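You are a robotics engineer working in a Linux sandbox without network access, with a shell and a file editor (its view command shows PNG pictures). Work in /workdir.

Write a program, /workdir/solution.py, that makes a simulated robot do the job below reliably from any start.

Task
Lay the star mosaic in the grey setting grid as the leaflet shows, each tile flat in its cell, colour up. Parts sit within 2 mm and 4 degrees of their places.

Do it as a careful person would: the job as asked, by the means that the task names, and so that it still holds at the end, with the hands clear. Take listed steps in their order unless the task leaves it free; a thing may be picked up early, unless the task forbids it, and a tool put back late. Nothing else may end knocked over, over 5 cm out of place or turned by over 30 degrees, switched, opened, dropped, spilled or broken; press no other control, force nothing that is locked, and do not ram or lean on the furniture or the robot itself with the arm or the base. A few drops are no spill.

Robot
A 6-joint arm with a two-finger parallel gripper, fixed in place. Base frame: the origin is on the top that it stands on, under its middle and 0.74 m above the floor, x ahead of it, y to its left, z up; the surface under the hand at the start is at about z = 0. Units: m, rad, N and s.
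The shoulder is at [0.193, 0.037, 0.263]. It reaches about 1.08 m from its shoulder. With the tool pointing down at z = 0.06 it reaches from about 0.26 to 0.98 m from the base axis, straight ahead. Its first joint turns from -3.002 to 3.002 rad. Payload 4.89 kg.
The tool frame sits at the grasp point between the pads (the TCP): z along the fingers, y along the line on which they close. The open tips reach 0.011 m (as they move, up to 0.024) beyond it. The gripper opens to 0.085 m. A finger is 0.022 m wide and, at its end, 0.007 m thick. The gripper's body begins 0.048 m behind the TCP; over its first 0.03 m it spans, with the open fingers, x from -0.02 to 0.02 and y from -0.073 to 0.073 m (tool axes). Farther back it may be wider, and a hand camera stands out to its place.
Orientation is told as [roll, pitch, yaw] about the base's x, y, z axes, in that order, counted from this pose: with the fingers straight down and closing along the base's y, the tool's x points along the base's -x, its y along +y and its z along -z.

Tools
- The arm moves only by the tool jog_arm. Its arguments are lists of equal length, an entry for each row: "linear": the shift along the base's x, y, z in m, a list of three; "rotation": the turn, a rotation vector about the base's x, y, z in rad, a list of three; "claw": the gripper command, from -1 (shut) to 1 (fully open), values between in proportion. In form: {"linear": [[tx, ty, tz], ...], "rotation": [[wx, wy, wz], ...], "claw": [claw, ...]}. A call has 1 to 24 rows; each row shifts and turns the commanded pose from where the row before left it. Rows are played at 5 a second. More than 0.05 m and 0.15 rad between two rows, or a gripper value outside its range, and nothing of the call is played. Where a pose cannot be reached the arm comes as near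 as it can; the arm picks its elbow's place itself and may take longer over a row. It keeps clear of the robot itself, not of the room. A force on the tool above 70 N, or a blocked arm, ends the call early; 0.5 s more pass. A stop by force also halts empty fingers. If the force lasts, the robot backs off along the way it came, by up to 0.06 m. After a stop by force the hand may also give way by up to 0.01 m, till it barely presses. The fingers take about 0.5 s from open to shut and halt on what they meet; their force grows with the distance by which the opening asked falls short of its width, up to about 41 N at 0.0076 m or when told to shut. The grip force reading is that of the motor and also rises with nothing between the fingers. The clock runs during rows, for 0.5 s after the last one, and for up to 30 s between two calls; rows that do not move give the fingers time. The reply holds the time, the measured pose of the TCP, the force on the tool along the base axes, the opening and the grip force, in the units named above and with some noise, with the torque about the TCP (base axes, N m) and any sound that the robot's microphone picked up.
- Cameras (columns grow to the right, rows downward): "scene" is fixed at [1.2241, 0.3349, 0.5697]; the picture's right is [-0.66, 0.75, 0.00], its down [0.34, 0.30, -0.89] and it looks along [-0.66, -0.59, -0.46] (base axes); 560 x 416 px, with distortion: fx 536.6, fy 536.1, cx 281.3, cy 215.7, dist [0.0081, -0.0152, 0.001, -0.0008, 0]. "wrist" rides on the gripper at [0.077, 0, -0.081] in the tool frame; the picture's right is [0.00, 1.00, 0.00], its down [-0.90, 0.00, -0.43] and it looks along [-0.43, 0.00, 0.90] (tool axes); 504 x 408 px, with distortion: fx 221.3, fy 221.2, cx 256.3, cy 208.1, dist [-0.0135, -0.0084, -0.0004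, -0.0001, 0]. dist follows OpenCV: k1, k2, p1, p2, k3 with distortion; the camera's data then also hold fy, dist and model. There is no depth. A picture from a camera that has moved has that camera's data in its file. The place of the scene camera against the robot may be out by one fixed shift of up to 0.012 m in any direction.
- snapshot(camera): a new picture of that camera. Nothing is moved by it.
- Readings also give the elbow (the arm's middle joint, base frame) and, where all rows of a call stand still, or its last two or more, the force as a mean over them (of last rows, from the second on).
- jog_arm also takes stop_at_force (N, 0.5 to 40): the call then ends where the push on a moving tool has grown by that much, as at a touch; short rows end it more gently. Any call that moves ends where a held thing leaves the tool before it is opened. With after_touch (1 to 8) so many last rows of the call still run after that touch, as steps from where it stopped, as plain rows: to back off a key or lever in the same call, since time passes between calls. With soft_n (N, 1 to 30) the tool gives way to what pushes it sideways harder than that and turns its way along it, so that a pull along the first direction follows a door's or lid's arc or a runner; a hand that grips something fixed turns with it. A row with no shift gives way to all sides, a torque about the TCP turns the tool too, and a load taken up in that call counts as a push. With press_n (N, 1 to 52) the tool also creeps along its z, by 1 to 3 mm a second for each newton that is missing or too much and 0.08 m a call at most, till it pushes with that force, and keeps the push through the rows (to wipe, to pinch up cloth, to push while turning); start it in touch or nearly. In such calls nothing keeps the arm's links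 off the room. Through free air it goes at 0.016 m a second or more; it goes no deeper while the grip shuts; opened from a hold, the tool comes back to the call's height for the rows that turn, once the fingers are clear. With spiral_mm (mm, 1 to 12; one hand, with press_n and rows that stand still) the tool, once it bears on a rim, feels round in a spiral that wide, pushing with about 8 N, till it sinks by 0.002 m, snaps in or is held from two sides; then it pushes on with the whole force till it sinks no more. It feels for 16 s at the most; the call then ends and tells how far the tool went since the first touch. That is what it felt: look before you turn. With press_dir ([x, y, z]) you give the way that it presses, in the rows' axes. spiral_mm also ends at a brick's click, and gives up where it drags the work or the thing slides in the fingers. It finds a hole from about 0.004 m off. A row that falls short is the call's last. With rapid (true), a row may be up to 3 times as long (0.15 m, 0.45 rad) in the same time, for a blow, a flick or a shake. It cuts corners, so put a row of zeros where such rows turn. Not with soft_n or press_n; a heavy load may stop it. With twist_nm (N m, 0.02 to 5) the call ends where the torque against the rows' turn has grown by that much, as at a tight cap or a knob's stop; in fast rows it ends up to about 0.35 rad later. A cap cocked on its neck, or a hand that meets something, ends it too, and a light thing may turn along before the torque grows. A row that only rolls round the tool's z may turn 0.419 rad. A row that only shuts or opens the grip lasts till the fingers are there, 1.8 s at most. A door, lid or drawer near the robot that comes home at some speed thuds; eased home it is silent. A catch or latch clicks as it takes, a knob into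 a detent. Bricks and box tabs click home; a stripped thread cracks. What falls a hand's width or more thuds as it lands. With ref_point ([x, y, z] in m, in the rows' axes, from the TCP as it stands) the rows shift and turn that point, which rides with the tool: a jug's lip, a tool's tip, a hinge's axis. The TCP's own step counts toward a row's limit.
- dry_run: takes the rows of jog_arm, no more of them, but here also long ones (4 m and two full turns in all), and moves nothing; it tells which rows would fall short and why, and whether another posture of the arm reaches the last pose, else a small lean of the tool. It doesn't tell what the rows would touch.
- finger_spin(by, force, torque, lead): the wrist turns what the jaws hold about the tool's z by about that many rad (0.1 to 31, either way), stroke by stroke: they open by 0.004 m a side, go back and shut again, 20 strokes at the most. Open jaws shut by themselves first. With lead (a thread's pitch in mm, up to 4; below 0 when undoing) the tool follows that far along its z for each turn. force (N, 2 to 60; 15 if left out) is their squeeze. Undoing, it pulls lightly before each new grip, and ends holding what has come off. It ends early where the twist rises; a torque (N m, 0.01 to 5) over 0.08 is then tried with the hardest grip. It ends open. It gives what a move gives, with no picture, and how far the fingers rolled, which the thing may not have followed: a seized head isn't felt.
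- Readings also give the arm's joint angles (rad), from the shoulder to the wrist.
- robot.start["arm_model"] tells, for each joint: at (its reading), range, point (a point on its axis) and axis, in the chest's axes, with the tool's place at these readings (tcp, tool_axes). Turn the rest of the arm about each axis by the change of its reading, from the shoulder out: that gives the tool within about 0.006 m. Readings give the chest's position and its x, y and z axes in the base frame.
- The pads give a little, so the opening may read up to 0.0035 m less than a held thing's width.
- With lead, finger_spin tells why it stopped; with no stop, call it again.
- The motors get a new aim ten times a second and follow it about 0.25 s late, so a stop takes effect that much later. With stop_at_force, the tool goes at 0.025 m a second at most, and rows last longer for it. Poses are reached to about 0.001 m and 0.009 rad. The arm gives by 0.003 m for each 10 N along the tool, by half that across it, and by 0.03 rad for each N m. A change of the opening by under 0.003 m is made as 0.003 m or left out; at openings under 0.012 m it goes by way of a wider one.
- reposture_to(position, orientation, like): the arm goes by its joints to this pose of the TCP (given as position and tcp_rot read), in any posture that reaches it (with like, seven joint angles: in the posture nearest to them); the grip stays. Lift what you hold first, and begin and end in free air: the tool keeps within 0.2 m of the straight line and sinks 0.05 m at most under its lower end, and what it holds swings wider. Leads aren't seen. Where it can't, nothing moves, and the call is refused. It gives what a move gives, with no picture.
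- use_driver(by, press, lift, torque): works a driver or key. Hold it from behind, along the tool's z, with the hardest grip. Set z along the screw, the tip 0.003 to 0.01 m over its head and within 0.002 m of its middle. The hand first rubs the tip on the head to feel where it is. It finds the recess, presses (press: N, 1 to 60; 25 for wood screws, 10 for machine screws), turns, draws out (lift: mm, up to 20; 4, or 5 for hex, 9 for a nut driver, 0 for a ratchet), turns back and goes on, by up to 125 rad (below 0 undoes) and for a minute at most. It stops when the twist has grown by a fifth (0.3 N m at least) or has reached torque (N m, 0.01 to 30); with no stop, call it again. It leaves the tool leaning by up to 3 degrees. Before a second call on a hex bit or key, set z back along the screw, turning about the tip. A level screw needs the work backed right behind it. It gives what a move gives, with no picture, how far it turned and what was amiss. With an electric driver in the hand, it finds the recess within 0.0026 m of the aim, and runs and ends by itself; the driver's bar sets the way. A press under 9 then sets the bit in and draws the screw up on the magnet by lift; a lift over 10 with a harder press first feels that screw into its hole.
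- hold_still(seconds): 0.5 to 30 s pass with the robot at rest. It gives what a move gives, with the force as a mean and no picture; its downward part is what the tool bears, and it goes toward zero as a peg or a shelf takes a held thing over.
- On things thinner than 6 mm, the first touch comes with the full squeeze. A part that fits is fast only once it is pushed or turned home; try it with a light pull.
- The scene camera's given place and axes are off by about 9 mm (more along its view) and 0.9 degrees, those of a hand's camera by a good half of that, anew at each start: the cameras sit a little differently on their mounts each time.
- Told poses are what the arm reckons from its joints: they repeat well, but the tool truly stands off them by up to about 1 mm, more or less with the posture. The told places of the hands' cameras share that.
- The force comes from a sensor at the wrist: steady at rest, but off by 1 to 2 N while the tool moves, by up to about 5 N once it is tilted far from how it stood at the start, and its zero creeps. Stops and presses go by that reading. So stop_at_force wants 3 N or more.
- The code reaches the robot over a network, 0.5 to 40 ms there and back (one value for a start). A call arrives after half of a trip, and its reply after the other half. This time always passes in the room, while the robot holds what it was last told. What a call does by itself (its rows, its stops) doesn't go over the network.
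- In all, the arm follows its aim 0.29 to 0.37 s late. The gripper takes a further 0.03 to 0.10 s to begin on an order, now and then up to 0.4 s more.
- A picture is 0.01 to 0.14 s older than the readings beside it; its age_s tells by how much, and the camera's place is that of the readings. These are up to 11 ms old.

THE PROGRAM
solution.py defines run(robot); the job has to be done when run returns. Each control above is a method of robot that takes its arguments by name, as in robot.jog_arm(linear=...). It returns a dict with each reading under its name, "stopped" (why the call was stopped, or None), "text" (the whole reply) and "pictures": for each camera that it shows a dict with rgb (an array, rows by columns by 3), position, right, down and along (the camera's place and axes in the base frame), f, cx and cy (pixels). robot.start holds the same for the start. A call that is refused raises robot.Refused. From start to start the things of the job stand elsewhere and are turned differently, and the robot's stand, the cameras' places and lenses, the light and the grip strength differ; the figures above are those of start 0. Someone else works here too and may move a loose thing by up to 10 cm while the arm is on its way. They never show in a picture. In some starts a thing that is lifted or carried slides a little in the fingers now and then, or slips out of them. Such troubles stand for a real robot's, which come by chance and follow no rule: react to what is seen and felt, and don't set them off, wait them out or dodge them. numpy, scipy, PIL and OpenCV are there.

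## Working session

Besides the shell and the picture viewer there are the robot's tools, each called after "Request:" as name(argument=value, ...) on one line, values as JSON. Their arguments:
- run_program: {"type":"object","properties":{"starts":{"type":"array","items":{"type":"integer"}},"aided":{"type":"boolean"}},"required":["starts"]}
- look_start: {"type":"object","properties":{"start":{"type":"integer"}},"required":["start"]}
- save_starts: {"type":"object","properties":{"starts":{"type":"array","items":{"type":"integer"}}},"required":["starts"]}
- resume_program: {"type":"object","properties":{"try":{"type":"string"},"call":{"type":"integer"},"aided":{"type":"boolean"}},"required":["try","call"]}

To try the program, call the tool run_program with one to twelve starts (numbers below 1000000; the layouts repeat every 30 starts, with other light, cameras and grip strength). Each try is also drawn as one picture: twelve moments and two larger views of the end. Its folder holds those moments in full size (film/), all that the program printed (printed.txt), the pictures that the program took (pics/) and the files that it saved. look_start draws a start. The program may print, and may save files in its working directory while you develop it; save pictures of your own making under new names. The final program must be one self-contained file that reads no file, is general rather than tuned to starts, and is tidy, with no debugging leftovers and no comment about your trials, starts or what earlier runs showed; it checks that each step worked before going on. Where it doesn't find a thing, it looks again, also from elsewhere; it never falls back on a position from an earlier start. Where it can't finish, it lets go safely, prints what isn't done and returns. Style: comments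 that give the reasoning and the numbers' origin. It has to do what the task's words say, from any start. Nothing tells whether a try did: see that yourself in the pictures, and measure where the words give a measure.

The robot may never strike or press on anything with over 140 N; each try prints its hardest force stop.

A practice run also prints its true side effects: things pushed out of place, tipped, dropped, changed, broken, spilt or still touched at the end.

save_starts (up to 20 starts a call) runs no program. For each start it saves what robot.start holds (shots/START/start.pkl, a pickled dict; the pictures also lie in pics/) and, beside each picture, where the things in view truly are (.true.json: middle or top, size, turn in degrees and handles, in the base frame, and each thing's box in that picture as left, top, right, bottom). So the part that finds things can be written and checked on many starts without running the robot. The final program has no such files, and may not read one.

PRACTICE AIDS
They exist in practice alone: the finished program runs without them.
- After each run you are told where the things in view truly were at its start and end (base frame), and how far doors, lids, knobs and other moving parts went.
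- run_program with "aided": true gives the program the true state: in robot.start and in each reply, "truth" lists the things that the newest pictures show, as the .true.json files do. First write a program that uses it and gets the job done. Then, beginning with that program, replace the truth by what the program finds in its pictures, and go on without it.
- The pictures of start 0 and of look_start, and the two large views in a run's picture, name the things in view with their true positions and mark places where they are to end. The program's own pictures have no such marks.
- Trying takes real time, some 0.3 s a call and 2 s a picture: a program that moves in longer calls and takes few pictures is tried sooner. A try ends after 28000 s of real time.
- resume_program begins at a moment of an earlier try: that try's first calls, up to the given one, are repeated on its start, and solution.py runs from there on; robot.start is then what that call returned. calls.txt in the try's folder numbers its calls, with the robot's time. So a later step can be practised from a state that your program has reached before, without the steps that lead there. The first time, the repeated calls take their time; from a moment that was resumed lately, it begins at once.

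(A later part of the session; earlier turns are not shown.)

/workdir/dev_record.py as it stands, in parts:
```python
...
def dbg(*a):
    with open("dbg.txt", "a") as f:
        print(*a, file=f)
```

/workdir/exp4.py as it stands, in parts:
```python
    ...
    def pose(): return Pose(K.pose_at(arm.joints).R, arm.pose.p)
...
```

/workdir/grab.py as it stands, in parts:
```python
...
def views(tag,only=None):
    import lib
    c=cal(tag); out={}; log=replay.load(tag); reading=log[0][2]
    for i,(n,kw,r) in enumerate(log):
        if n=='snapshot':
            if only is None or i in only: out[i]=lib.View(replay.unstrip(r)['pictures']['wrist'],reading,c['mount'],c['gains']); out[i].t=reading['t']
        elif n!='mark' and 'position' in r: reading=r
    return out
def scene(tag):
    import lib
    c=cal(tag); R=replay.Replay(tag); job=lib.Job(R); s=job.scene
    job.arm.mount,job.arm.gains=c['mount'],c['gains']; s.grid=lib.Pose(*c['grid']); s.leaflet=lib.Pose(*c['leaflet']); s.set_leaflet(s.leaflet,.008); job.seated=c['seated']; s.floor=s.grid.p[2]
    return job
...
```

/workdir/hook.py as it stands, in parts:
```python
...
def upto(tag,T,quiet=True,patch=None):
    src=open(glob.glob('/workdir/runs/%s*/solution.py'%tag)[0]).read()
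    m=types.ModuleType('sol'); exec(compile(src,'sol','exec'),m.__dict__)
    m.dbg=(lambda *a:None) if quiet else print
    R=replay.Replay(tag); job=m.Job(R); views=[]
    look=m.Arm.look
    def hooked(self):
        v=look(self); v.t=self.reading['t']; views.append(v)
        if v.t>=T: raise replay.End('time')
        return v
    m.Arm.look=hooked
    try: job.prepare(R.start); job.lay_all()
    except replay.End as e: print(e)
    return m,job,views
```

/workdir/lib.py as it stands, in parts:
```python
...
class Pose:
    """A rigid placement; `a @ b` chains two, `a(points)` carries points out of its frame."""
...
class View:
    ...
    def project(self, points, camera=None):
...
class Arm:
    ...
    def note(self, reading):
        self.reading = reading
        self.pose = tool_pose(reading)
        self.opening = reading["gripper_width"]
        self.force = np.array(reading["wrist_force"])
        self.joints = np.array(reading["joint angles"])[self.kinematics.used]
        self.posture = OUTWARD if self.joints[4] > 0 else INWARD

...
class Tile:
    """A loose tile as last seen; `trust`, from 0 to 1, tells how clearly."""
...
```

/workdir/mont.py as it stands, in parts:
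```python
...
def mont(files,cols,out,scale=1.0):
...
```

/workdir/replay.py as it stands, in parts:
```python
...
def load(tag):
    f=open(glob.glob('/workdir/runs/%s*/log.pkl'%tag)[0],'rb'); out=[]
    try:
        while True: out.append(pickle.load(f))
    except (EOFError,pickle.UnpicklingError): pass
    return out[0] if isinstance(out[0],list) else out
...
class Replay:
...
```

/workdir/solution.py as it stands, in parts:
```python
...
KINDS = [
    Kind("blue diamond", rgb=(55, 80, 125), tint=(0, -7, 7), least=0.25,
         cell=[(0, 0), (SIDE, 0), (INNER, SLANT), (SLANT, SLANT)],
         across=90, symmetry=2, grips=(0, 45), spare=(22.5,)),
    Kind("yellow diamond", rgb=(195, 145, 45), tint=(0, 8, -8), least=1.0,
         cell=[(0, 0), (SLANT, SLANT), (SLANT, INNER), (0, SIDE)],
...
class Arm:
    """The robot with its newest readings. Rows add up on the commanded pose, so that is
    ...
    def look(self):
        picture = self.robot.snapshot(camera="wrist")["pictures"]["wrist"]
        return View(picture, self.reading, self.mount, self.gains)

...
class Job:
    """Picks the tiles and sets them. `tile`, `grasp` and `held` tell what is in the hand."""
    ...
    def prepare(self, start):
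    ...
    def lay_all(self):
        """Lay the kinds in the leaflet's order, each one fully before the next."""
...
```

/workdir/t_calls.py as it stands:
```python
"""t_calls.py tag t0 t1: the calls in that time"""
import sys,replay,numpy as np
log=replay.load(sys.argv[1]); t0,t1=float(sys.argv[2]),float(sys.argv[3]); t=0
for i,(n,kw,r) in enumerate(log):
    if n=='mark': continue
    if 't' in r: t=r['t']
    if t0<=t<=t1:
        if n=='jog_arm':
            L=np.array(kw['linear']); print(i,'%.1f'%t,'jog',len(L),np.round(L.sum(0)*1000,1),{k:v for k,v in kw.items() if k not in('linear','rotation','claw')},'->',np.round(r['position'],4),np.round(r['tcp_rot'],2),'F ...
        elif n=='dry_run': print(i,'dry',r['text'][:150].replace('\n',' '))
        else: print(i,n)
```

View /workdir/v/a.png

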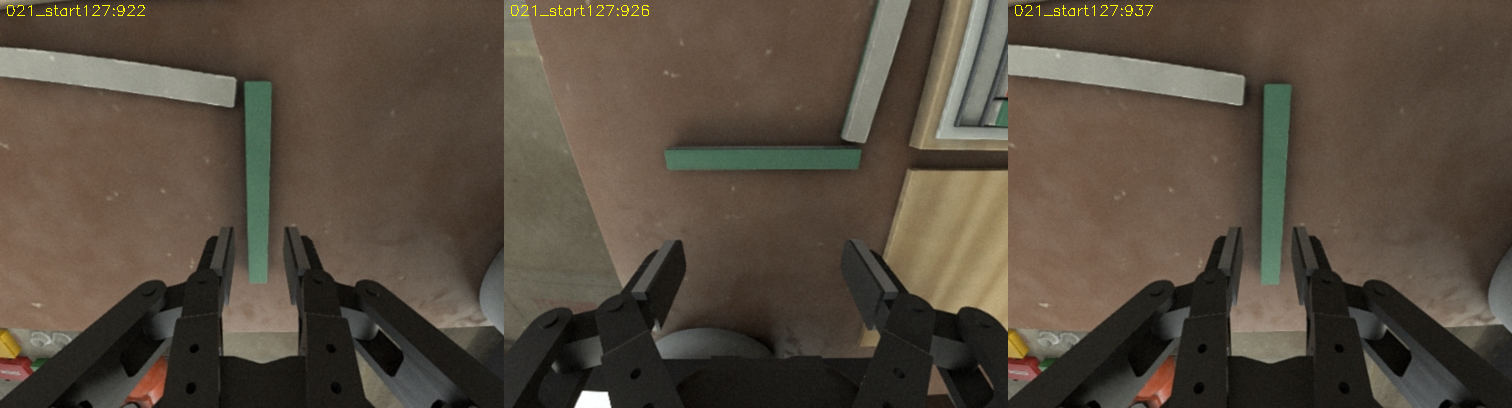

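```bash
cd /workdir; python t_calls.py 021_start147 1425 1445 | grep -v ' dry ' | cut -c1-250; for t in 107 127 135 139 140; do python - <<E
import replay,numpy as np
log=replay.load('021_start$t')
import re
L=open('runs/021_start$t/dbg.txt').read().split('\n')
for k,l in enumerate(L):
    if 'through: None' in l:
        print('--- $t'); print('\n'.join(x[:170] for x in L[k-5:k+2]))
E
done
```

```text
837 1425.1 jog 9 [-3.7 20.6 -6.7] {} -> [ 0.3931 -0.2042  0.127 ] [ 0.3  -0.02 -1.95] F [-0.1, -0.3, -0.3] w 0.0853 None
838 snapshot
840 1427.9 jog 5 [ 39.4   5.5 -28.4] {} -> [ 0.4332 -0.1988  0.099 ] [ 0.   -0.   -1.95] F [0.2, 0.0, 0.4] w 0.0 None
841 1431.6 jog 10 [ -0.1   0.1 -50. ] {'stop_at_force': 4} -> [ 0.4329 -0.1982  0.0484] [ 0.    0.   -1.95] F [0.7, 0.0, 0.4] w 0.0 None
842 1433.8 jog 9 [  0.    0.  -12.6] {'stop_at_force': 4} -> [ 0.4329 -0.1982  0.04  ] [ 0.    0.   -1.95] F [-0.3, 0.5, 3.0] w 0.0 stopped in row 8: the force on the tool changed by as much as was asked; the commanded pose now lies
843 1434.9 jog 2 [ 0.   0.  -1.5] {} -> [ 0.433  -0.1982  0.04  ] [ 0.    0.   -1.95] F [0.1, 0.0, 3.4] w 0.0 None
844 1437.6 jog 10 [-3.9 49.8  0. ] {'stop_at_force': 7} -> [ 0.4294 -0.154   0.0409] [ 0.    0.   -1.95] F [0.4, -0.5, 0.4] w 0.0 stopped in row 10: the force on the tool passed its limit at 70 N (the readings are from after the s
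845 1439.4 jog 6 [-0.2  0.1 45.1] {} -> [ 0.4289 -0.153   0.086 ] [ 0.    0.   -1.95] F [0.5, -0.2, 0.1] w 0.0 None
847 1443.7 jog 18 [0.6 4.3 9.3] {} -> [ 0.4301 -0.1489  0.0953] [ 0.   -0.   -0.08] F [0.4, -0.1, 0.1] w 0.04 None
848 snapshot
--- 107
   body 0.50 tilt 35 glaze 0.00
   body 0.41 tilt 98 glaze 0.00
   body 0.38 tilt 37 glaze 0.00
   body 0.38 tilt 0 glaze 0.00
   body 0.54 tilt 95 glaze 0.15
TROUBLE the arm did not get through: None
   body 0.82 tilt 29 glaze 0.11
--- 127
   body 0.50 tilt 33 glaze 0.03
   body 0.49 tilt 109 glaze 0.01
   body 0.72 tilt 120 glaze 0.03
   body 0.63 tilt 108 glaze 0.02
   body 0.52 tilt 88 glaze 0.05
TROUBLE the arm did not get through: None
   body 0.67 tilt 126 glaze 0.03
--- 135
   body 0.41 tilt 97 glaze 0.00
blue diamond at [0.11  0.235 0.016] t=662 f0 0.10
  GONE
   body 0.45 tilt 152 glaze 0.05
   body 0.47 tilt 145 glaze 0.05
TROUBLE the arm did not get through: None
blue diamond at [0.469 0.328 0.017] t=732 f0 0.26
--- 139
   body 0.53 tilt 33 glaze 0.34
   body 0.53 tilt 37 glaze 0.33
   body 0.58 tilt 107 glaze 0.03
   body 0.40 tilt 152 glaze 0.08
   body 0.51 tilt 31 glaze 0.02
TROUBLE the arm did not get through: None
   body 0.91 tilt 137 glaze 0.06
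--- 140
   body 0.51 tilt 59 glaze 0.05
   body 0.46 tilt 41 glaze 0.00
   body 0.49 tilt 54 glaze 0.07
   body 0.49 tilt 56 glaze 0.07
   body 0.49 tilt 150 glaze 0.08
TROUBLE the arm did not get through: None
   body 0.53 tilt 99 glaze 0.03
```

```bash
cd /workdir; cat > t_short.py <<'E'
import sys,replay,numpy as np
from scipy.spatial.transform import Rotation
for tag in sys.argv[1:]:
    log=replay.load(tag); prev=log[0][2]
    for i,(n,kw,r) in enumerate(log):
        if n=='jog_arm' and 'position' in r:
            L=np.array(kw['linear']).sum(0); off=np.array(r['position'])-prev['position']-L
            if np.linalg.norm(off)>0.005 and not r['stopped'] and 'press_n' not in kw: print(tag,i,r['t'],len(kw['linear']),np.round(L*1000),'off',np.round(off*1000,1),r['position'],r['tcp_rot'],r['joint angles'],'|',r['text'].split('\n')[-1][:200], '| prev joints',prev['joint angles'])
        if n!='mark' and 'position' in r and n!='dry_run': prev=r
E
python t_short.py 021_start107 021_start127 021_start135 021_start139 021_start140 | cut -c1-520
```

```text
021_start107 1236 2081.6 13 [-258.  -70. -111.] off [  5.6   2.7 110.9] [0.0573, 0.3847, 0.3212] [0.0, -0.001, 0.675] [1.223, -0.278, 0.0, 2.129, 1.852, 1.573, 0.548] | chest axes: [[1.0, 0.0, 0.0], [0.0, 1.0, 0.0], [0.0, 0.0, 1.0]] | prev joints [0.803, 0.063, 0.0, 1.829, 1.892, 1.571, 0.127]
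021_start127 1150 1957.1 21 [-473.  115. -111.] off [ 12.2   3.7 110.9] [0.0628, 0.3816, 0.3209] [0.003, 0.002, -0.749] [1.204, -0.286, 0.0, 2.136, 1.854, 1.571, 1.953] | stops so far: 1, the hardest at 70 N | prev joints [0.262, 0.101, 0.0, 1.787, 1.89, 1.571, 1.011]
021_start135 448 725.2 5 [-39.  -9. -14.] off [ 7.4  1.9 13.9] [0.0778, 0.3816, 0.3209] [-0.002, 0.0, 3.11] [1.164, -0.286, 0.0, 2.136, 1.852, 1.569, -1.946] | chest axes: [[1.0, 0.0, 0.0], [0.0, 1.0, 0.0], [0.0, 0.0, 1.0]] | prev joints [1.096, -0.255, 0.0, 2.112, 1.854, 1.573, -1.855]
021_start139 524 921.4 24 [-475.  113.    0.] off [14.9  5.4 -0.3] [0.0618, 0.3826, 0.321] [0.0, -0.004, -2.368] [1.208, -0.281, 0.0, 2.131, 1.847, 1.569, -2.707] | chest axes: [[1.0, 0.0, 0.0], [0.0, 1.0, 0.0], [0.0, 0.0, 1.0]] | prev joints [0.265, 0.101, 0.0, 1.785, 1.885, 1.574, -1.503]
021_start140 927 1444.3 24 [-487.  162.  -74.] off [11.7  1.9 74.2] [0.0626, 0.3803, 0.3213] [0.0, -0.002, -0.812] [1.204, -0.288, 0.0, 2.135, 1.847, 1.573, 2.018] | chest axes: [[1.0, 0.0, 0.0], [0.0, 1.0, 0.0], [0.0, 0.0, 1.0]] | prev joints [0.168, 0.082, 0.0, 1.808, 1.89, 1.576, 0.981]
```

```bash
cd /workdir; cat > t_slips.py <<'E'
import glob,re
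n=0
for d in sorted(glob.glob('runs/01[6-9]_*')+glob.glob('runs/02*')):
    try: L=open(d+'/dbg.txt').read().split('\n')
    except: continue
    head=None
    for k,l in enumerate(L):
        if re.match(r'\w+ \w+ at',l): head=l
        if 'left the tool' in l or 'slipped out' in l:
            nxt=[];
            for m in L[k+1:k+60]:
                if re.match(r'\w+ \w+ at',m): nxt.append('| '+re.sub(r'\s+',' ',m[m.index('['):m.index(']')+1]))
                elif 'SEAT' in m and 'RAISED' not in m: nxt.append('SEAT'); break
                elif re.match(r'\s+(grip|drag |park|push|GONE)',m): nxt.append(m.split()[0]+('*' if 'grip' in m and ' up' not in m else ''))
            n+=1
            print(d[5:],head.split(' at')[0],re.search(r't=\d+',head).group(),'L' if 'left' in l else 'S',' '.join(nxt)[:200])
print(n)
E
python t_slips.py; cat shots/*/pics/*wrist*.true.json 2>/dev/null | head -c 900
```

```text
018_start61 blue diamond t=54 L | [ 0.643 -0.231 0.02 ]
018_start69 blue diamond t=85 L | [0.178 0.351 0.02 ] grip SEAT
018_start69 yellow diamond t=262 L | [0.136 0.418 0.02 ] grip | [0.343 0.121 0.044] SEAT
018_start69 yellow diamond t=280 L | [0.343 0.121 0.044] SEAT
018_start69 white triangle t=404 L | [0.391 0.14 0.044] GONE | [-0.001 0.296 0.016] grip SEAT
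018_start72 blue diamond t=180 L | [0.309 0.288 0.02 ] | [0.294 0.317 0.021] | [0.299 0.382 0.024] grip SEAT
018_start74 blue diamond t=63 L | [ 0.7 -0.221 0.027]
019_start107 yellow diamond t=371 L | [0.356 0.171 0.044] | [0.321 0.215 0.018] | [0.324 0.218 0.024] | [0.321 0.216 0.025] | [0.324 0.218 0.024] | [0.322 0.216 0.022] | [0.324 0.218 0.025] | [0.324 0.218 0.024] | [0.323 0.218 0.022]
019_start112 green bar t=887 L | [ 0.758 -0.068 0.02 ] grip SEAT
019_start116 blue diamond t=174 L | [0.485 0.131 0.02 ] grip* park | [0.406 0.427 0.021] grip SEAT
019_start116 yellow diamond t=483 L | [0.492 0.16 0.02 ] grip SEAT
019_start116 red square t=958 L | [ 0.274 -0.433 0.02 ] grip SEAT
019_start61 red square t=578 S | [ 0.611 -0.34 0.02 ] grip SEAT
019_start61 green bar t=856 L | [ 0.127 -0.421 0.02 ] grip* park | [ 0.005 -0.44 0.014] GONE | [ 0.301 -0.327 0.019] GONE | [ 0.375 -0.014 0.015] GONE
019_start69 white triangle t=461 L | [0.102 0.365 0.02 ] grip* park | [-0.064 0.352 0.018] grip SEAT
019_start69 green bar t=792 L | [ 0.625 -0.025 0.02 ] grip SEAT
019_start72 yellow diamond t=299 L | [0.381 0.182 0.044] | [0.34 0.231 0.018] | [0.252 0.426 0.025] grip SEAT
019_start92 red square t=638 L | [ 0.39 -0.014 0.044] grip* park | [ 0.373 -0.186 0.018] grip SEAT
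019_start92 red square t=729 L | [0.377 0.005 0.044] grip* park | [ 0.499 -0.085 0.027] grip SEAT
019_start92 green bar t=1069 L | [ 0.735 -0.171 0.02 ] grip* park | [ 0.373 -0.211 0.016] grip park | [ 0.373 -0.212 0.016] grip | [ 0.373 -0.212 0.02 ] grip park | [ 0.373 -0.212 0.016] grip
019_start92 green bar t=1239 L | [ 0.373 -0.212 0.02 ] grip park | [ 0.373 -0.212 0.016] grip park | [ 0.373 -0.212 0.016] grip SEAT
020_start133 blue diamond t=198 L | [ 0.594 -0.395 0.044] grip SEAT
020_start133 yellow diamond t=278 L | [ 0.7 -0.464 0.02 ] grip | [ 0.75 -0.479 0.02 ] grip SEAT
020_start133 yellow diamond t=301 L | [ 0.75 -0.479 0.02 ] grip SEAT
020_start133 yellow diamond t=381 L | [ 0.838 -0.416 0.02 ] grip* park | [ 0.766 -0.385 0.024] grip SEAT
020_start133 green bar t=1466 L | [ 0.02 -0.574 0.02 ] grip* park | [ 0.015 -0.56 0.016] grip* park | [ 0.016 -0.56 0.015] grip* park
020_start149 white triangle t=379 L | [0.474 0.109 0.02 ] grip SEAT
020_start149 red square t=539 L | [ 0.038 -0.451 0.02 ] grip* park | [ 0.024 -0.448 0.016] grip* park | [ 0.024 -0.448 0.016] grip* park | [ 0.025 -0.448 0.015] grip* park | [ 0.024 -0.448 0.017] grip* park | [ 0.025 -0.448 0.016] g
020_start61 red square t=605 L | [ 0.416 -0.093 0.044] grip* park | [0.612 0.06 0.016] grip SEAT
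020_start72 blue diamond t=56 L | [0.219 0.495 0.02 ] grip SEAT
020_start72 red square t=720 L | [ 0.486 -0.091 0.02 ] grip SEAT
020_start74 blue diamond t=143 L | [ 0.849 -0.319 0.02 ] grip* park | [ 0.785 -0.276 0.031] grip SEAT
020_start74 blue diamond t=278 L | [ 0.584 -0.432 0.02 ] grip SEAT
021_start107 green bar t=1189 L | [0.477 0.177 0.02 ] grip* park park park | [ 0.352 -0.223 0.021] grip SEAT
021_start133 blue diamond t=146 L | [ 0.603 -0.181 0.02 ] grip SEAT
021_start149 blue diamond t=216 L | [ 0.679 -0.009 0.02 ] grip SEAT
021_start149 yellow diamond t=606 L | [0.401 0.121 0.02 ] grip SEAT
37
{"time_s": 0.0, "things": [{"name": "mosaic setting grid", "centre": [0.484, -0.338, 0.014], "size": [0.24, 0.24, 0.029], "yaw": -179.0, "tilt": 0, "foot_top_z": [0.0, 0.029], "box": [276, 177, 442, 300]}, {"name": "diamond tile", "centre": [0.686, -0.26, 0.017], "size": [0.032, 0.072, 0.016], "yaw": 58.0, "tilt": 0, "foot_top_z": [0.009, 0.025]}, {"name": "diamond tile", "centre": [0.758, -0.48, 0.017], "size": [0.032, 0.072, 0.016], "yaw": 177.0, "tilt": 0, "foot_top_z": [0.009, 0.025], "box": [246, 339, 279, 354]}, {"name": "diamond tile", "centre": [0.822, -0.375, 0.017], "size": [0.032, 0.072, 0.016], "yaw": -179.0, "tilt": 0, "foot_top_z": [0.009, 0.025], "box": [290, 355, 322, 371]}, {"name": "diamond tile", "centre": [0.903, -0.395, 0.017], "size": [0.032, 0.072, 0.016], "yaw": -90.0, "tilt": 0, "foot_top_z": [0.009, 0.025], "box": [288, 371, 301, 392]}, {"name": "diamond tile", 
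```

```bash
cd /workdir; cat t_new3.py; cat sm2.py; for s in 107 127 133 135 136 139 140 143 147; do echo == $s; grep -E "^[a-z]+ [a-z]+ at" runs/021_start$s/dbg.txt | grep -E "1\.00$|0\.51$" | tail -4 | cut -c1-90; done
```

```text
import sys,grab,lib,hook,numpy as np,cv2,time,collections,pickle,os
from lib import *
lib.dbg=print
def state(tag,T):
    f='/workdir/cal/st_%s_%d.pkl'%(tag,T)
    if not os.path.exists(f):
        m,old,views=hook.upto(tag,T); s=old.scene
        pickle.dump(dict(grid=(s.grid.R,s.grid.p),boards=s.boards,laid=[(m.KINDS.index(k),i) for k,i in s.laid],tiles=[(m.KINDS.index(t.kind),t.pose.R,t.pose.p,t.trust) for t in s.tiles],reading=old.arm.reading),open(f,'wb'))
    d=pickle.load(open(f,'rb')); job=grab.scene(tag); s=job.scene; arm=job.arm
    s.grid=Pose(*d['grid']); s.boards=d['boards']; s.laid=[(KINDS[k],i) for k,i in d['laid']]; s.tiles=[Tile(KINDS[k],Pose(R,p),t) for k,R,p,t in d['tiles']]
    c=grab.cal(tag); s.surveys=list(grab.views(tag,range(c['calls'])).values())[-2:]
    arm.note(d['reading']); arm.aim=arm.pose
    arm.in_reach=lambda *a:True
    def mv(path,opening=None,step=0): arm.aim=arm.pose=path[-1]; arm.joints=arm.kinematics.solve(arm.aim,arm.posture)[0]
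    arm.move=mv
    def cp(p):
        arm.posture=p; b=arm.joints[0]; mv([Pose(turn_z(b-p*np.pi/2)@TOOL_DOWN,at_height(arm.kinematics.shoulder,.2)+.4*turn_z(b)[:,0])]); return True
    arm.change_posture=cp
    return job
class Done(Exception): pass
def trial(job,tile):
    s,arm=job.scene,job.arm
    print(tile.kind.name,np.round(tile.pose.p,4),np.round(tile.pose.R[:,2],2))
    t=time.process_time(); g=job.stand_over(tile); print('  grasp',g and (g.upright,round(float(g.cost),2),round(np.degrees((tile.pose@g.tool).tilt))),'%.1fs'%(time.process_time()-t))
    if g: return None
    got=[]; tr=arm.travel
    def travel(target,posture,opening=None,then=()):
        ok=tr(target,posture,opening,then)
        if ok and len(then)==3: got.append(then[2].p-then[1].p); print('  drag',np.round(1000*got[0]),'tilt %.0f'%np.degrees(target.tilt),'posture',posture); raise Done
        return ok
    arm.travel=travel; t=time.process_time()
    try: job.drag(tile)
    except Trouble as e: print(' ',e)
    except Done: pass
    arm.travel=tr; print('  %.1fs'%(time.process_time()-t))
    return got[0] if got else None
if __name__=='__main__':
    job=state(sys.argv[1],int(sys.argv[2])); P=np.array([float(x) for x in sys.argv[3:5]])
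    tile=min(job.scene.tiles,key=lambda t:np.linalg.norm(t.pose.p[:2]-P))
    if len(sys.argv)>5: tile.pose.p[:2]=[float(x) for x in sys.argv[5:7]]
    for _ in range(4):
        d=trial(job,tile)
        if d is None: break
        tile.pose=tile.pose.shifted(d)
"""sm2.py tag t0 t1 [width]: rounds, without the noise of failed tries"""
import sys,glob,re
f=glob.glob('/workdir/runs/%s*/dbg.txt'%sys.argv[1])[0]; lo,hi=float(sys.argv[2]),float(sys.argv[3]); W=int(sys.argv[4]) if len(sys.argv)>4 else 400
rounds=[[]]
for l in open(f):
    if re.match(r'\w+ \w+ at \[',l): rounds.append([])
    l=re.sub(r'\s+',' ',l).strip().replace('[ ','[').replace(' ]',']')
    m=re.match(r'body (\S+)',l)
    if l.startswith(('score','held','cell','stop','felt')) or m and float(m[1])<.62 or l.startswith('follow 0.00'): continue
    l=l.replace('the arm did not get through: stopped in row','').replace('the held thing left the tool; the commanded pose is now the measured one','SLIP').replace('TROUBLE ','!').replace(' glaze ','g').replace(' tilt ','/')
    rounds[-1].append(l)
for r in rounds[1:]:
    t=float(re.search(r't=(\d+)',r[0])[1])
    if lo<=t<=hi and not (r[-1].startswith('SEAT') and ' f0 ' in r[0] and len(r)<=4): print(re.sub(r'^(\w)\w+ \w+ at',r'\1','; '.join(r))[:W])
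== 107
green bar at [ 0.392 -0.238  0.024] t=1644 f1 1.00
green bar at [ 0.343 -0.241  0.02 ] t=1668 f0 1.00
green bar at [0.498 0.152 0.014] t=2037 f0 0.51
green bar at [ 0.066 -0.476  0.057] t=2101 f0 0.51
== 127
green bar at [ 0.359 -0.087  0.016] t=1500 f9 1.00
green bar at [ 0.487 -0.374  0.044] t=1550 f0 1.00
green bar at [ 0.412 -0.17   0.032] t=1579 f0 1.00
green bar at [ 0.46  -0.176  0.008] t=1818 f0 0.51
== 133
blue diamond at [ 0.625 -0.19   0.004] t=921 f0 0.51
blue diamond at [ 0.634 -0.186  0.008] t=948 f0 0.51
blue diamond at [ 0.619 -0.13   0.021] t=983 f0 1.00
blue diamond at [0.473 0.264 0.019] t=1137 f0 0.51
== 135
blue diamond at [ 0.633 -0.385  0.015] t=1131 f9 1.00
blue diamond at [ 0.635 -0.384  0.016] t=1150 f10 1.00
blue diamond at [ 0.634 -0.386  0.016] t=1169 f11 1.00
blue diamond at [ 0.635 -0.384  0.016] t=1188 f12 1.00
== 136
green bar at [ 0.541 -0.294  0.044] t=1495 f0 1.00
green bar at [ 0.051 -0.552  0.015] t=1555 f0 1.00
green bar at [ 0.456 -0.38   0.044] t=1600 f0 1.00
green bar at [ 0.597 -0.335  0.016] t=1634 f2 1.00
== 139
blue diamond at [ 0.493 -0.14   0.008] t=308 f0 0.51
blue diamond at [ 0.474 -0.158  0.014] t=700 f0 0.51
blue diamond at [ 0.51  -0.136  0.015] t=748 f0 0.51
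blue diamond at [ 0.442 -0.14   0.02 ] t=801 f0 1.00
== 140
green bar at [ 0.31  -0.309  0.044] t=986 f0 1.00
green bar at [ 0.31  -0.309  0.044] t=1055 f0 1.00
green bar at [ 0.21  -0.359  0.031] t=1074 f1 1.00
green bar at [ 0.357 -0.262  0.044] t=1100 f0 1.00
== 143
blue diamond at [ 0.633 -0.106  0.006] t=259 f1 1.00
blue diamond at [0.606 0.161 0.021] t=357 f0 0.51
blue diamond at [ 0.655 -0.308  0.021] t=715 f0 0.51
blue diamond at [ 0.63  -0.099  0.006] t=740 f1 1.00
== 147
white triangle at [-0.039 -0.469  0.024] t=1610 f0 0.51
white triangle at [ 0.717 -0.797  0.019] t=1711 f0 0.51
white triangle at [-0.036 -0.355  0.015] t=1851 f0 0.51
white triangle at [0.334 0.158 0.015] t=2104 f0 0.51
```

```bash
cd /workdir; ls runs/021_start135 | head; ls cal | head -50 | tr '\n' ' '; for s in 107 127 133 139 143; do echo == $s; python sm2.py 021_start$s 0 5000 230 | grep -v "GONE" | tail -7; done
```

```text
calls.txt
dbg.txt
film
film.png
log.pkl
pics
printed.txt
solution.py
016_start30.pkl 017_start47.pkl 017_start51.pkl 017_start52.pkl 017_start56.pkl 018_start72.pkl 019_start107.pkl 019_start111.pkl 019_start112.pkl 019_start115.pkl 019_start116.pkl 019_start61.pkl 019_start69.pkl 019_start72.pkl 019_start74.pkl 019_start92.pkl 020_start107.pkl 020_start61.pkl st_020_start107_533.pkl st_020_start61_750.pkl == 107
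g [0.3 -0.278 0.029] t=1481 f0 1.00; body 0.95/87g0.61; follow 0.14 1/83; try 0.25 0.92 0.59 2/38 low 5.0; try 0.25 0.93 0.60 2/38 low 4.9; try 0.25 0.91 0.60 2/38 low 5.0; body 0.99/83g0.76; grip 1 cost 4.05 0.016 23.7 [-0.3 -0.1
g [0.348 -0.227 0.02] t=1543 f0 1.00; body 0.91/90g0.77; follow 0.84 1/88; follow 0.91 2/90; grip 1 cost 4.06 0.016 26.2 [-0.3 0.5 -0.8]/16; park [0.403 -0.224 0.] True -2.3
g [0.399 -0.226 0.029] t=1608 f0 1.00; body 0.95/88g0.65; follow 0.13 1/85; try 0.25 0.91 0.61 2/39 low 5.3; !a finger met something beside the green bar
g [0.392 -0.238 0.024] t=1644 f1 1.00; body 0.96/66g0.36; body 0.79/67g0.21; grip 1 cost 4.27 0.0171 27.8 [0.2 0.3 -0.2]/26; !TEST DROP at [0.348 -0.216 0.092]
g [0.343 -0.241 0.02] t=1668 f0 1.00; body 0.85/81g0.01; body 0.83/180g0.00; body 0.83/97g0.00; follow 0.04 2/0; body 0.82/179g0.00; body 0.92/3g0.00; body 0.92/177g0.00; body 0.86/84g0.00; follow 0.03 3/0; body 0.83/179g0.00; bod
g [0.526 0.13 0.035] t=1853 f0 0.16; body 0.81/9g0.00; body 0.86/86g0.01; body 0.88/91g0.00; body 0.82/14g0.00; body 0.80/68g0.00; body 0.86/73g0.01; body 0.80/20g0.00; body 0.79/12g0.00; body 0.70/93g0.01; body 0.78/13g0.00; body
g [0.498 0.152 0.014] t=2037 f0 0.51; body 0.89/9g0.00; body 0.81/77g0.00; body 0.90/170g0.00; body 0.87/13g0.00; body 0.89/14g0.00; body 0.88/166g0.00; body 0.74/11g0.00; body 0.85/11g0.00; body 0.80/63g0.00; body 0.80/11g0.00; b
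== 127
g [0.356 -0.344 0.024] t=1416 f6 1.00; try 0.0 1.00 0.79 1/7 low -4.3; try 0.25 0.93 0.79 1/39 low -4.4; follow 0.69 2/0; try 0.0 1.00 0.69 2/0 low 0.2; try 0.25 0.98 0.66 2/28 low -0.4; drag [2. 240. 0.]/0 touch -0.5 level 15.7 [
g [0.357 -0.307 0.016] t=1437 f7 1.00; try 0.0 1.00 0.91 1/0 low 0.4; follow 0.82 2/0; drag [2. 220. 0.]/0 touch -1.3 level 16.1 [-0.1 1.2 4.8]; dragged False [2. 218. 1.] [-1.1 -3.2 5.9]
g [0.359 -0.088 0.017] t=1468 f8 1.00; try 0.0 1.00 0.83 1/0 low -0.1; try 0.25 1.00 0.86 1/0 low -0.2; follow 0.86 2/0; body 0.75/61g0.05; body 0.77/59g0.08; body 0.75/60g0.06; ! 2: the force on the tool passed its limit at 70 N 
g [0.359 -0.087 0.016] t=1500 f9 1.00; try 0.0 1.00 0.88 1/4 low -0.7; follow 0.84 2/0; body 0.79/104g0.04; body 0.73/59g0.10; grip up 1 cost 0.00 0.0179 16.4 [0.6 -0.1 -0.2]/0; !TEST DROP at [0.486 -0.374 0.084]
g [0.487 -0.374 0.044] t=1550 f0 1.00; try 0.0 0.82 0.89 1/0 low 38.9; follow 0.85 2/10; grip 1 cost 1.18 0.0189 19.8 [-0.8 -0.3 -0.8]/10; park [0.487 -0.17 0.] True 15.7; park [0.412 -0.17 0.] True 16.1
g [0.412 -0.17 0.032] t=1579 f0 1.00; try 0.0 0.90 0.84 1/0 low 15.8; try 0.25 0.90 0.86 1/0 low 15.9; grip up 1 cost 0.00 0.0179 18.5 [-0.5 -0.2 0.4]/0; SEAT 0.1; body 1.00/87g0.03; body 0.99/83g0.04; body 0.95/83g0.02; body 0.92
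g [0.46 -0.176 0.008] t=1818 f0 0.51; body 0.97/82g0.01; body 0.93/86g0.02; body 0.96/88g0.00; body 0.99/5g0.00; body 0.91/1g0.00; body 0.91/84g0.02; body 0.92/81g0.02; body 0.87/178g0.00; body 0.97/179g0.00; body 0.96/179g0.00; b
== 133
b [0.923 -0.502 0.025] t=281 f0 0.77; try 0.0 1.00 0.98 1/0 low 8.7; follow 0.97 2/0; grip 1 cost 1.63 0.0294 39.6 [-0.1 -0. 0.2]/24; park [0.741 -0.41 0.] True 8.9
b [0.741 -0.41 0.025] t=312 f0 1.00; try 0.0 1.00 0.97 1/0 low 7.4; grip up 1 cost 0.00 0.0294 39.2 [0.5 -0.3 0.5]/0; !TEST DROP at [0.594 -0.437 0.078]
b [0.595 -0.437 0.044] t=335 f0 1.00; body 0.93/78g0.97; follow 0.80 1/90; try 0.25 0.89 0.36 2/54 low 5.1; body 0.89/90g0.90; grip 1 cost 3.34 0.016 31.8 [-0.1 0.3 -0.1]/2; !TEST DROP at [0.613 -0.29 0.09]
b [0.628 -0.276 0.02] t=360 f0 1.00; body 1.00/2g0.00; follow 0.07 2/0; body 0.98/0g0.00; follow 0.28 3/18; body 0.97/177g0.64; body 0.96/176g0.59; grip 1 cost 5.08 0.0294 32.9 [0.5 -0.2 -0.5]/24; park [0.616 -0.185 0.] True -3.0
b [0.61 -0.151 0.019] t=435 f0 0.51; body 0.99/170g0.73; body 0.98/178g0.68; grip 1 cost 5.53 0.0294 32.3 [-0.1 -0.5 -0.3]/27; park [0.691 -0.16 0.] True -0.9
b [0.688 -0.153 0.004] t=841 f0 0.51; body 1.00/178g0.00; body 0.99/180g0.00; body 0.93/179g0.00; body 0.86/180g0.62; grip 1 cost 5.52 0.0294 38.9 [0.4 0.3 -0.1]/28; park [0.616 -0.185 0.] True -1.2
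b [0.634 -0.186 0.008] t=948 f0 0.51; body 0.99/175g0.84; body 0.98/178g0.84; grip 1 cost 5.42 0.0294 32.7 [0.1 0.1 -0.5]/26; park [0.616 -0.135 0.] True -1.3
== 139
b [0.657 -0.478 0.026] t=119 f0 0.75; try 0.0 1.00 0.94 1/0 low 8.5; grip up 1 cost 0.00 0.0295 20.9 [-0.2 0.2 -0.5]/0; !TEST DROP at [0.368 -0.344 0.075]
b [0.368 -0.344 0.044] t=143 f0 1.00; follow 0.10 1/0; try 0.0 0.98 0.86 1/0 low 29.2; follow 0.87 2/0; grip up 1 cost 0.00 0.0295 22.3 [-0.6 -0.3 -0.5]/0; SEAT -0.3
b [0.811 -0.512 0.026] t=178 f0 0.64; try 0.0 1.00 0.95 1/0 low 9.3; grip up 1 cost 0.00 0.0295 21.6 [0.3 0.1 0.1]/0; !TEST DROP at [0.474 -0.339 0.079]
b [0.473 -0.339 0.044] t=205 f0 1.00; follow 0.03 1/0; body 0.88/152g0.67; body 0.84/154g0.79; grip 1 cost 4.98 0.0295 22.1 [-0.1 0. 0.3]/45; park [0.483 -0.154 0.] True 0.6
b [0.51 -0.136 0.015] t=748 f0 0.51; body 0.97/3g0.00; body 0.94/177g0.00; body 0.90/177g0.00; body 0.89/179g0.50; grip 1 cost 5.52 0.0295 26.2 [0. -0.2 -0.1]/28; !TEST DROP at [0.442 -0.123 0.088]
== 143
b [0.696 -0.375 0.027] t=78 f0 0.80; try 0.0 1.00 0.97 1/0 low 9.9; grip up 1 cost 0.00 0.0296 29.4 [-0.7 -0.2 -0.]/0; !TEST DROP at [0.544 -0.317 0.08]
b [0.91 -0.465 0.027] t=160 f0 0.70; try 0.0 1.00 0.96 1/0 low 10.1; follow 0.95 2/0; grip 1 cost 1.63 0.0296 34.1 [0.2 -0.3 -0.4]/24; park [0.676 -0.165 0.] True 1.1
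b [0.676 -0.165 0.017] t=194 f0 1.00; try 0.0 1.00 0.96 1/0 low 2.4; grip up 1 cost 0.00 0.0296 34.5 [-0.2 -0. 0.3]/0; SEAT 0.1; body 0.95/57g0.10
b [0.64 -0.346 0.022] t=229 f0 0.51; body 0.90/152g0.69; body 0.86/155g0.74; drag [-17. 239. 0.]/0 touch 2.5 level 24.9 [-0.1 0.2 2.]; dragged False [-17. 239. -0.] [-0.4 0. -1.3]
b [0.655 -0.308 0.021] t=715 f0 0.51; body 0.94/164g0.80; body 0.92/159g0.51; drag [-15. 209. 0.]/0 touch 3.2 level 24.9 [-0.7 1.3 2.2]; dragged False [-15. 210. -0.] [-0.7 0. -0.1]
```

```bash
cd /workdir; cat > mkset.py <<'E'
"""mkset.py tag: replay a run; cache every view with the scene's state at that moment -> cal/set_tag.pkl"""
import sys,glob,types,replay,pickle,numpy as np
def make(tag):
    src=open(glob.glob('/workdir/runs/%s*/solution.py'%tag)[0]).read()
    m=types.ModuleType('sol'); exec(compile(src,'sol','exec'),m.__dict__); m.dbg=lambda *a:None
    R=replay.Replay(tag); job=m.Job(R); out={}; look=m.Arm.look; cur=[None]
    study=m.Job.study
    def st(self,tile):
        cur[0]=tile
        try: return study(self,tile)
        finally: cur[0]=None
    m.Job.study=st
    def hooked(self):
        v=look(self); s=job.scene; t=cur[0]
        if s.grid is not None: out[R.i]=dict(t=self.reading['t'],grid=(s.grid.R,s.grid.p),boards=list(s.boards),laid=[(m.KINDS.index(k),i) for k,i in s.laid],tiles=[(m.KINDS.index(u.kind),u.pose.R,u.pose.p.copy(),u.trust,u is t) for u in s.tiles],reading={k:v for k,v in self.reading.items() if k!='pictures'})
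        return v
    m.Arm.look=hooked
    try: job.prepare(R.start); job.lay_all()
    except BaseException as e: print(tag,repr(e)[:100],R.i,len(R.log))
    pickle.dump(out,open('/workdir/cal/set_%s.pkl'%tag,'wb'))
if __name__=='__main__':
    import grab
    for t in sys.argv[1:]: grab.cal(t); make(t)
E
(OMP_NUM_THREADS=1 python mkset.py 021_start107 021_start133 021_start136 021_start140 021_start149 020_start107 > /tmp/m1.txt 2>&1 &) ; OMP_NUM_THREADS=1 timeout 570 python mkset.py 021_start127 021_start135 021_start139 021_start143 021_start147 021_start130; cat /tmp/m1.txt; ls -la cal/set*
```

```text
021_start127 Stuck('no further green bar is to be found') 1172 1176
021_start135 Stuck('trying again does not help') 752 756
021_start139 Stuck('no further blue diamond is to be found') 582 588
021_start143 Stuck('no further blue diamond is to be found') 634 638
021_start147 Stuck('no further white triangle is to be found') 1223 1227
-rw-r--r-- 1 agent agent 285865 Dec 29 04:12 cal/set_021_start107.pkl
-rw-r--r-- 1 agent agent 280473 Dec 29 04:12 cal/set_021_start127.pkl
-rw-r--r-- 1 agent agent 165441 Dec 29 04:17 cal/set_021_start130.pkl
-rw-r--r-- 1 agent agent 361889 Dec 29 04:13 cal/set_021_start133.pkl
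-rw-r--r-- 1 agent agent 346244 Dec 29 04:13 cal/set_021_start135.pkl
-rw-r--r-- 1 agent agent 352489 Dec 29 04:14 cal/set_021_start136.pkl
-rw-r--r-- 1 agent agent 288978 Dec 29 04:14 cal/set_021_start139.pkl
-rw-r--r-- 1 agent agent 212852 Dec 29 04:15 cal/set_021_start140.pkl
-rw-r--r-- 1 agent agent 259772 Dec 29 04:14 cal/set_021_start143.pkl
-rw-r--r-- 1 agent agent 463302 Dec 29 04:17 cal/set_021_start147.pkl
-rw-r--r-- 1 agent agent 185693 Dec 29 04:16 cal/set_021_start149.pkl
```

```bash
cd /workdir; cat > tset.py <<'E'
import pickle,numpy as np,cv2,grab,lib,functools
from lib import *
lib.dbg=lambda *a:None
@functools.lru_cache(4)
def load(tag): return pickle.load(open('/workdir/cal/set_%s.pkl'%tag,'rb')),grab.views(tag),grab.scene(tag)
def at(tag,i):
    S,V,job=load(tag); d=S[i]; s=job.scene; arm=job.arm
    s.grid=Pose(*d['grid']); s.boards=d['boards']; s.laid=[(KINDS[k],n) for k,n in d['laid']]
    s.tiles=[Tile(KINDS[k],Pose(R,p.copy()),t) for k,R,p,t,_ in d['tiles']]
    cur=[t for t,e in zip(s.tiles,d['tiles']) if e[4]]
    arm.note(d['reading']); arm.aim=arm.pose
    return job,(cur[0] if cur else None),V
def studies(tag):
    """lists of snapshot ids"""
    S,V,job=load(tag); out=[]; last=None
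    import replay
    log=replay.load(tag)
    for i in sorted(S):
        c=[e for e in S[i]['tiles'] if e[4]]
        if not c: last=None; continue
        fresh=last is None or any(n=='jog_arm' and 'stop_at_force' in kw for n,kw,r in log[last:i]) or np.linalg.norm(c[0][2]-lp)>.12 or len(out[-1])>=4
        if fresh: out.append([])
        out[-1].append(i); last=i; lp=c[0][2]
    return out
def crop(v,p,size=.075,px=150,draw=()):
    c=v.project(p[None])[0]; h=max(20,size*221/np.linalg.norm(v.camera.p-p)); k=px/(2*h)
    M=np.array([[k,0,px/2-k*c[0]],[0,k,px/2-k*c[1]]]); im=cv2.warpAffine(np.uint8(np.clip(v.rgb*1.15,0,255))[...,::-1],M,(px,px),flags=cv2.INTER_CUBIC)
    for kind,pose,col in draw:
        q=np.int32((v.project(pose(kind.solid))@M[:,:2].T+M[:,2])*8); n=len(kind.corners)
        cv2.polylines(im,[q[n:]],True,(255,255,255),1,cv2.LINE_AA,3)
        for a in range(n): cv2.line(im,tuple(q[a]),tuple(q[a+n]),(255,255,255),1,cv2.LINE_AA,3)
        cv2.polylines(im,[q[:n]],True,col,1,cv2.LINE_AA,3)
    return im
if __name__=='__main__':
    import sys; from mont import mont
    ims=[]
    for tag in sys.argv[1:]:
        seen=[]
        for ids in studies(tag):
            if len(ids)<2: continue
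            job,t,V=at(tag,ids[-1])
            if t.trust<.5: continue
            if t.flat and len(ids)==2 and t.trust==1: continue
            if sum(np.linalg.norm(t.pose.p-p)<.015 and k is t.kind for k,p in seen)>=1: continue
            seen.append((t.kind,t.pose.p))
            im=crop(V[ids[-1]],t.pose.p,.06 if t.kind.radius<.05 else .1,120); cv2.putText(im,'%s:%d+%d%s'%(tag[-3:],ids[0],len(ids),t.kind.name[0]),(2,10),0,.38,(0,255,255),1); ims.append(im)
    print(len(ims)); mont(ims,13,'v/a.png')
E
cat /tmp/m1.txt; python tset.py 021_start107 021_start127 021_start130 021_start133 021_start135 021_start136 021_start139 021_start140 021_start143 021_start147 021_start149 020_start107
```

```text
021_start107 Stuck('no further green bar is to be found') 1275 1279
021_start133 Stuck('no further blue diamond is to be found') 826 832
021_start136 Stuck('no further green bar is to be found') 1303 1307
021_start140 Stuck('no further green bar is to be found') 942 946
020_start107 Stuck('trying again does not help') 753 759
136
```

View /workdir/v/a.png

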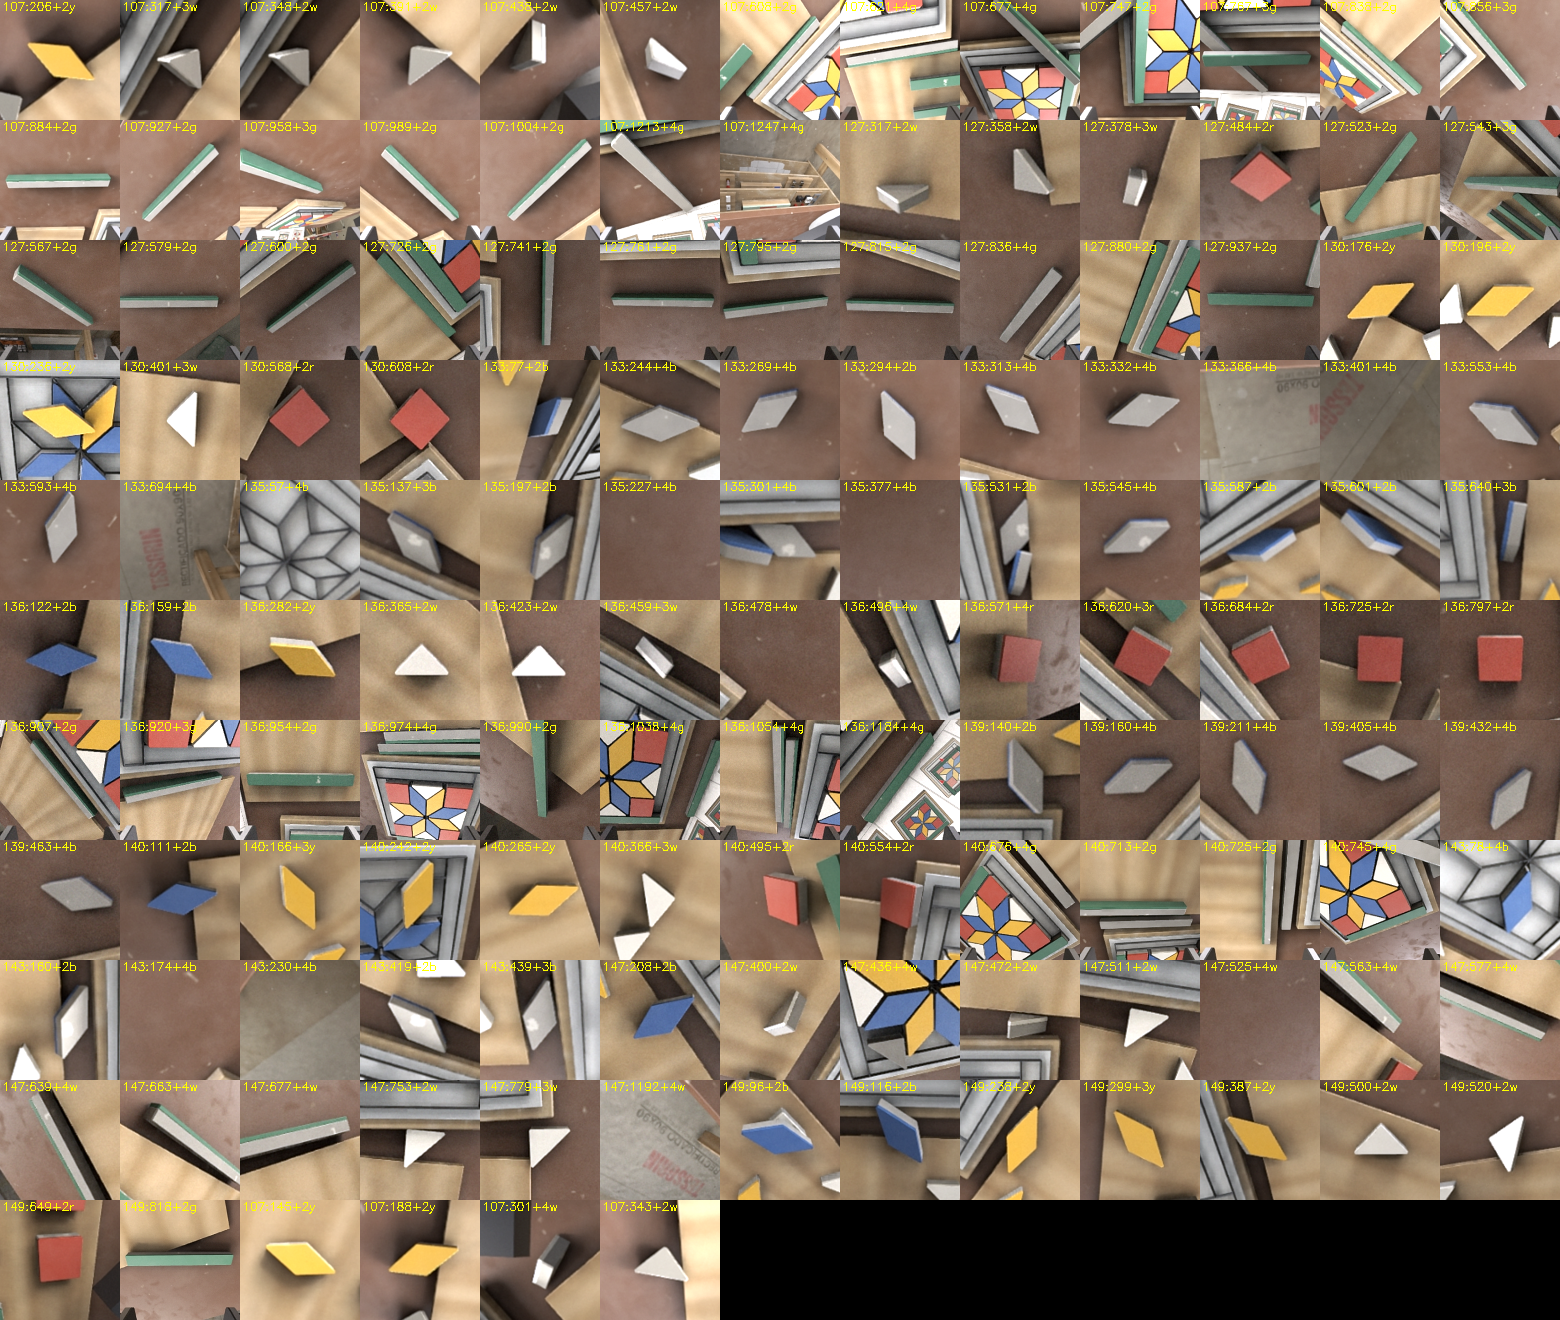

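```bash
cd /workdir; cat > t_z.py <<'E'
import sys; from tset import *; from mont import mont
ims=[]
for a in sys.argv[3:]:
    tag,i=a.split(':'); tag=('021_start'+tag) if len(tag)<4 else tag
    ids=[s for s in studies(tag) if int(i) in s][0]; job,t,V=at(tag,ids[-1])
    for k in ids[-2:]:
        im=crop(V[k],t.pose.p,float(sys.argv[1]),int(sys.argv[2])); cv2.putText(im,'%s:%d'%(tag[-3:],k),(2,12),0,.45,(0,255,255),1); ims.append(im)
mont(ims,1560//int(sys.argv[2]),'v/a.png')
E
sed -i 's/v.rgb\*1.15/v.rgb*1.0/' tset.py; python t_z.py 0.045 195 107:317 107:348 107:381 107:438 107:457 127:317 127:358 127:378 020_start107:343 149:500 136:365 147:400 147:472 147:511 136:459 130:401; python sm2.py 021_start107 380 900 250 | grep ^w
```

```text
w [0.109 0.196 0.026] t=397 f0 0.82; try 0.0 1.00 0.98 1/0 low 2.0; follow 0.94 2/0; grip 1 cost 2.23 0.028 22.6 [-0.7 -0.6 -5.2]/32; park [0.427 0.226 0.] True 2.2
w [0.149 0.238 0.026] t=458 f0 0.80; try 0.0 1.00 0.97 1/0 low 8.6; grip up -1 cost 0.00 0.028 21.6 [-0.2 0.2 0.1]/0; !TEST DROP at [0.284 0.111 0.079]
w [0.285 0.111 0.044] t=493 f0 1.00; follow 0.25 1/8; try 0.0 0.83 0.60 1/28 low -8.8; try 0.25 0.94 0.73 1/47 low 23.3; follow 0.55 2/53; try 0.0 0.98 0.71 2/0 low -4.7; try 0.25 0.99 0.52 2/33 low 11.1; body 0.91/135g0.00; try 0.0 0.96 0.76 2/0 low
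w [0.281 0.17 0.009] t=536 f1 1.00; try 0.0 0.94 0.85 1/19 low 5.6; try 0.25 1.00 0.80 1/35 low 4.1; body 0.87/145g0.00; try 0.0 0.99 0.64 2/14 low 1.7; try 0.25 1.00 0.84 2/40 low -1.9; body 0.84/126g0.00; !a finger met something beside the white tr
w [0.281 0.171 0.009] t=556 f2 1.00; try 0.25 0.79 0.48 1/58 low 1.7; body 0.87/47g0.34; follow 0.78 2/49; try 0.0 0.95 0.57 2/0 low -4.1; try 0.25 0.99 0.61 2/51 low 12.0; body 0.87/45g0.35; drag [98. 100. 0.]/0 touch 3.4 level 30.5 [-1.7 -0.4 3.5];
w [0.368 0.272 0.019] t=587 f3 1.00; try 0.0 0.86 0.99 1/0 low -1.4; follow 0.95 2/0; grip up 1 cost 0.00 0.0283 21.8 [-0.2 -0. 0.]/0; SEAT 0.0
w [0.052 0.385 0.007] t=638 f0 0.51; try 0.0 0.94 0.65 1/23 low 7.6; try 0.25 0.98 0.73 1/35 low 9.4; body 0.98/27g0.09; follow 0.87 2/25; grip 1 cost 1.98 0.0283 21.8 [-0.4 0.1 -0.]/17; !TEST DROP at [0.434 0.225 0.08]
w [0.432 0.228 0.02] t=673 f0 1.00; try 0.0 0.92 0.85 1/0 low -0.8; follow 0.85 2/0; grip up -1 cost 0.00 0.028 22.4 [0.1 0.3 0.2]/0; SEAT -0.1
w [0.163 0.125 0.027] t=716 f0 0.51; body 0.93/85g0.12; body 0.77/90g0.03; drag [-143. 109. 0.]/34 touch -1.5 level 11.1 [-0.6 1.9 3.2]; dragged False [-143. 109. 0.] [-0.8 2.1 0.1]
w [0.018 0.25 0.015] t=744 f1 1.00; body 0.93/89g0.38; follow 0.76 1/89; try 0.25 0.81 0.46 2/66 low 1.8; body 0.92/90g0.37; grip 1 cost 3.78 0.016 25.1 [0.2 -0.3 -0.2]/28; !TEST DROP at [-0.032 0.364 0.087]
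w [-0.046 0.349 0.02] t=790 f0 1.00; try 0.0 0.97 0.99 1/0 low -5.7; follow 0.87 2/0; grip up -1 cost 0.00 0.028 22.5 [-0.4 -0.3 0.]/0; SEAT -0.1Traceback (most recent call last):
  File "/workdir/t_z.py", line 5, in <module>
    ids=[s for s in studies(tag) if int(i) in s][0]; job,t,V=at(tag,ids[-1])
        ~~~~~~~~~~~~~~~~~~~~~~~~~~~~~~~~~~~~~~~~^^^
IndexError: list index out of range
```

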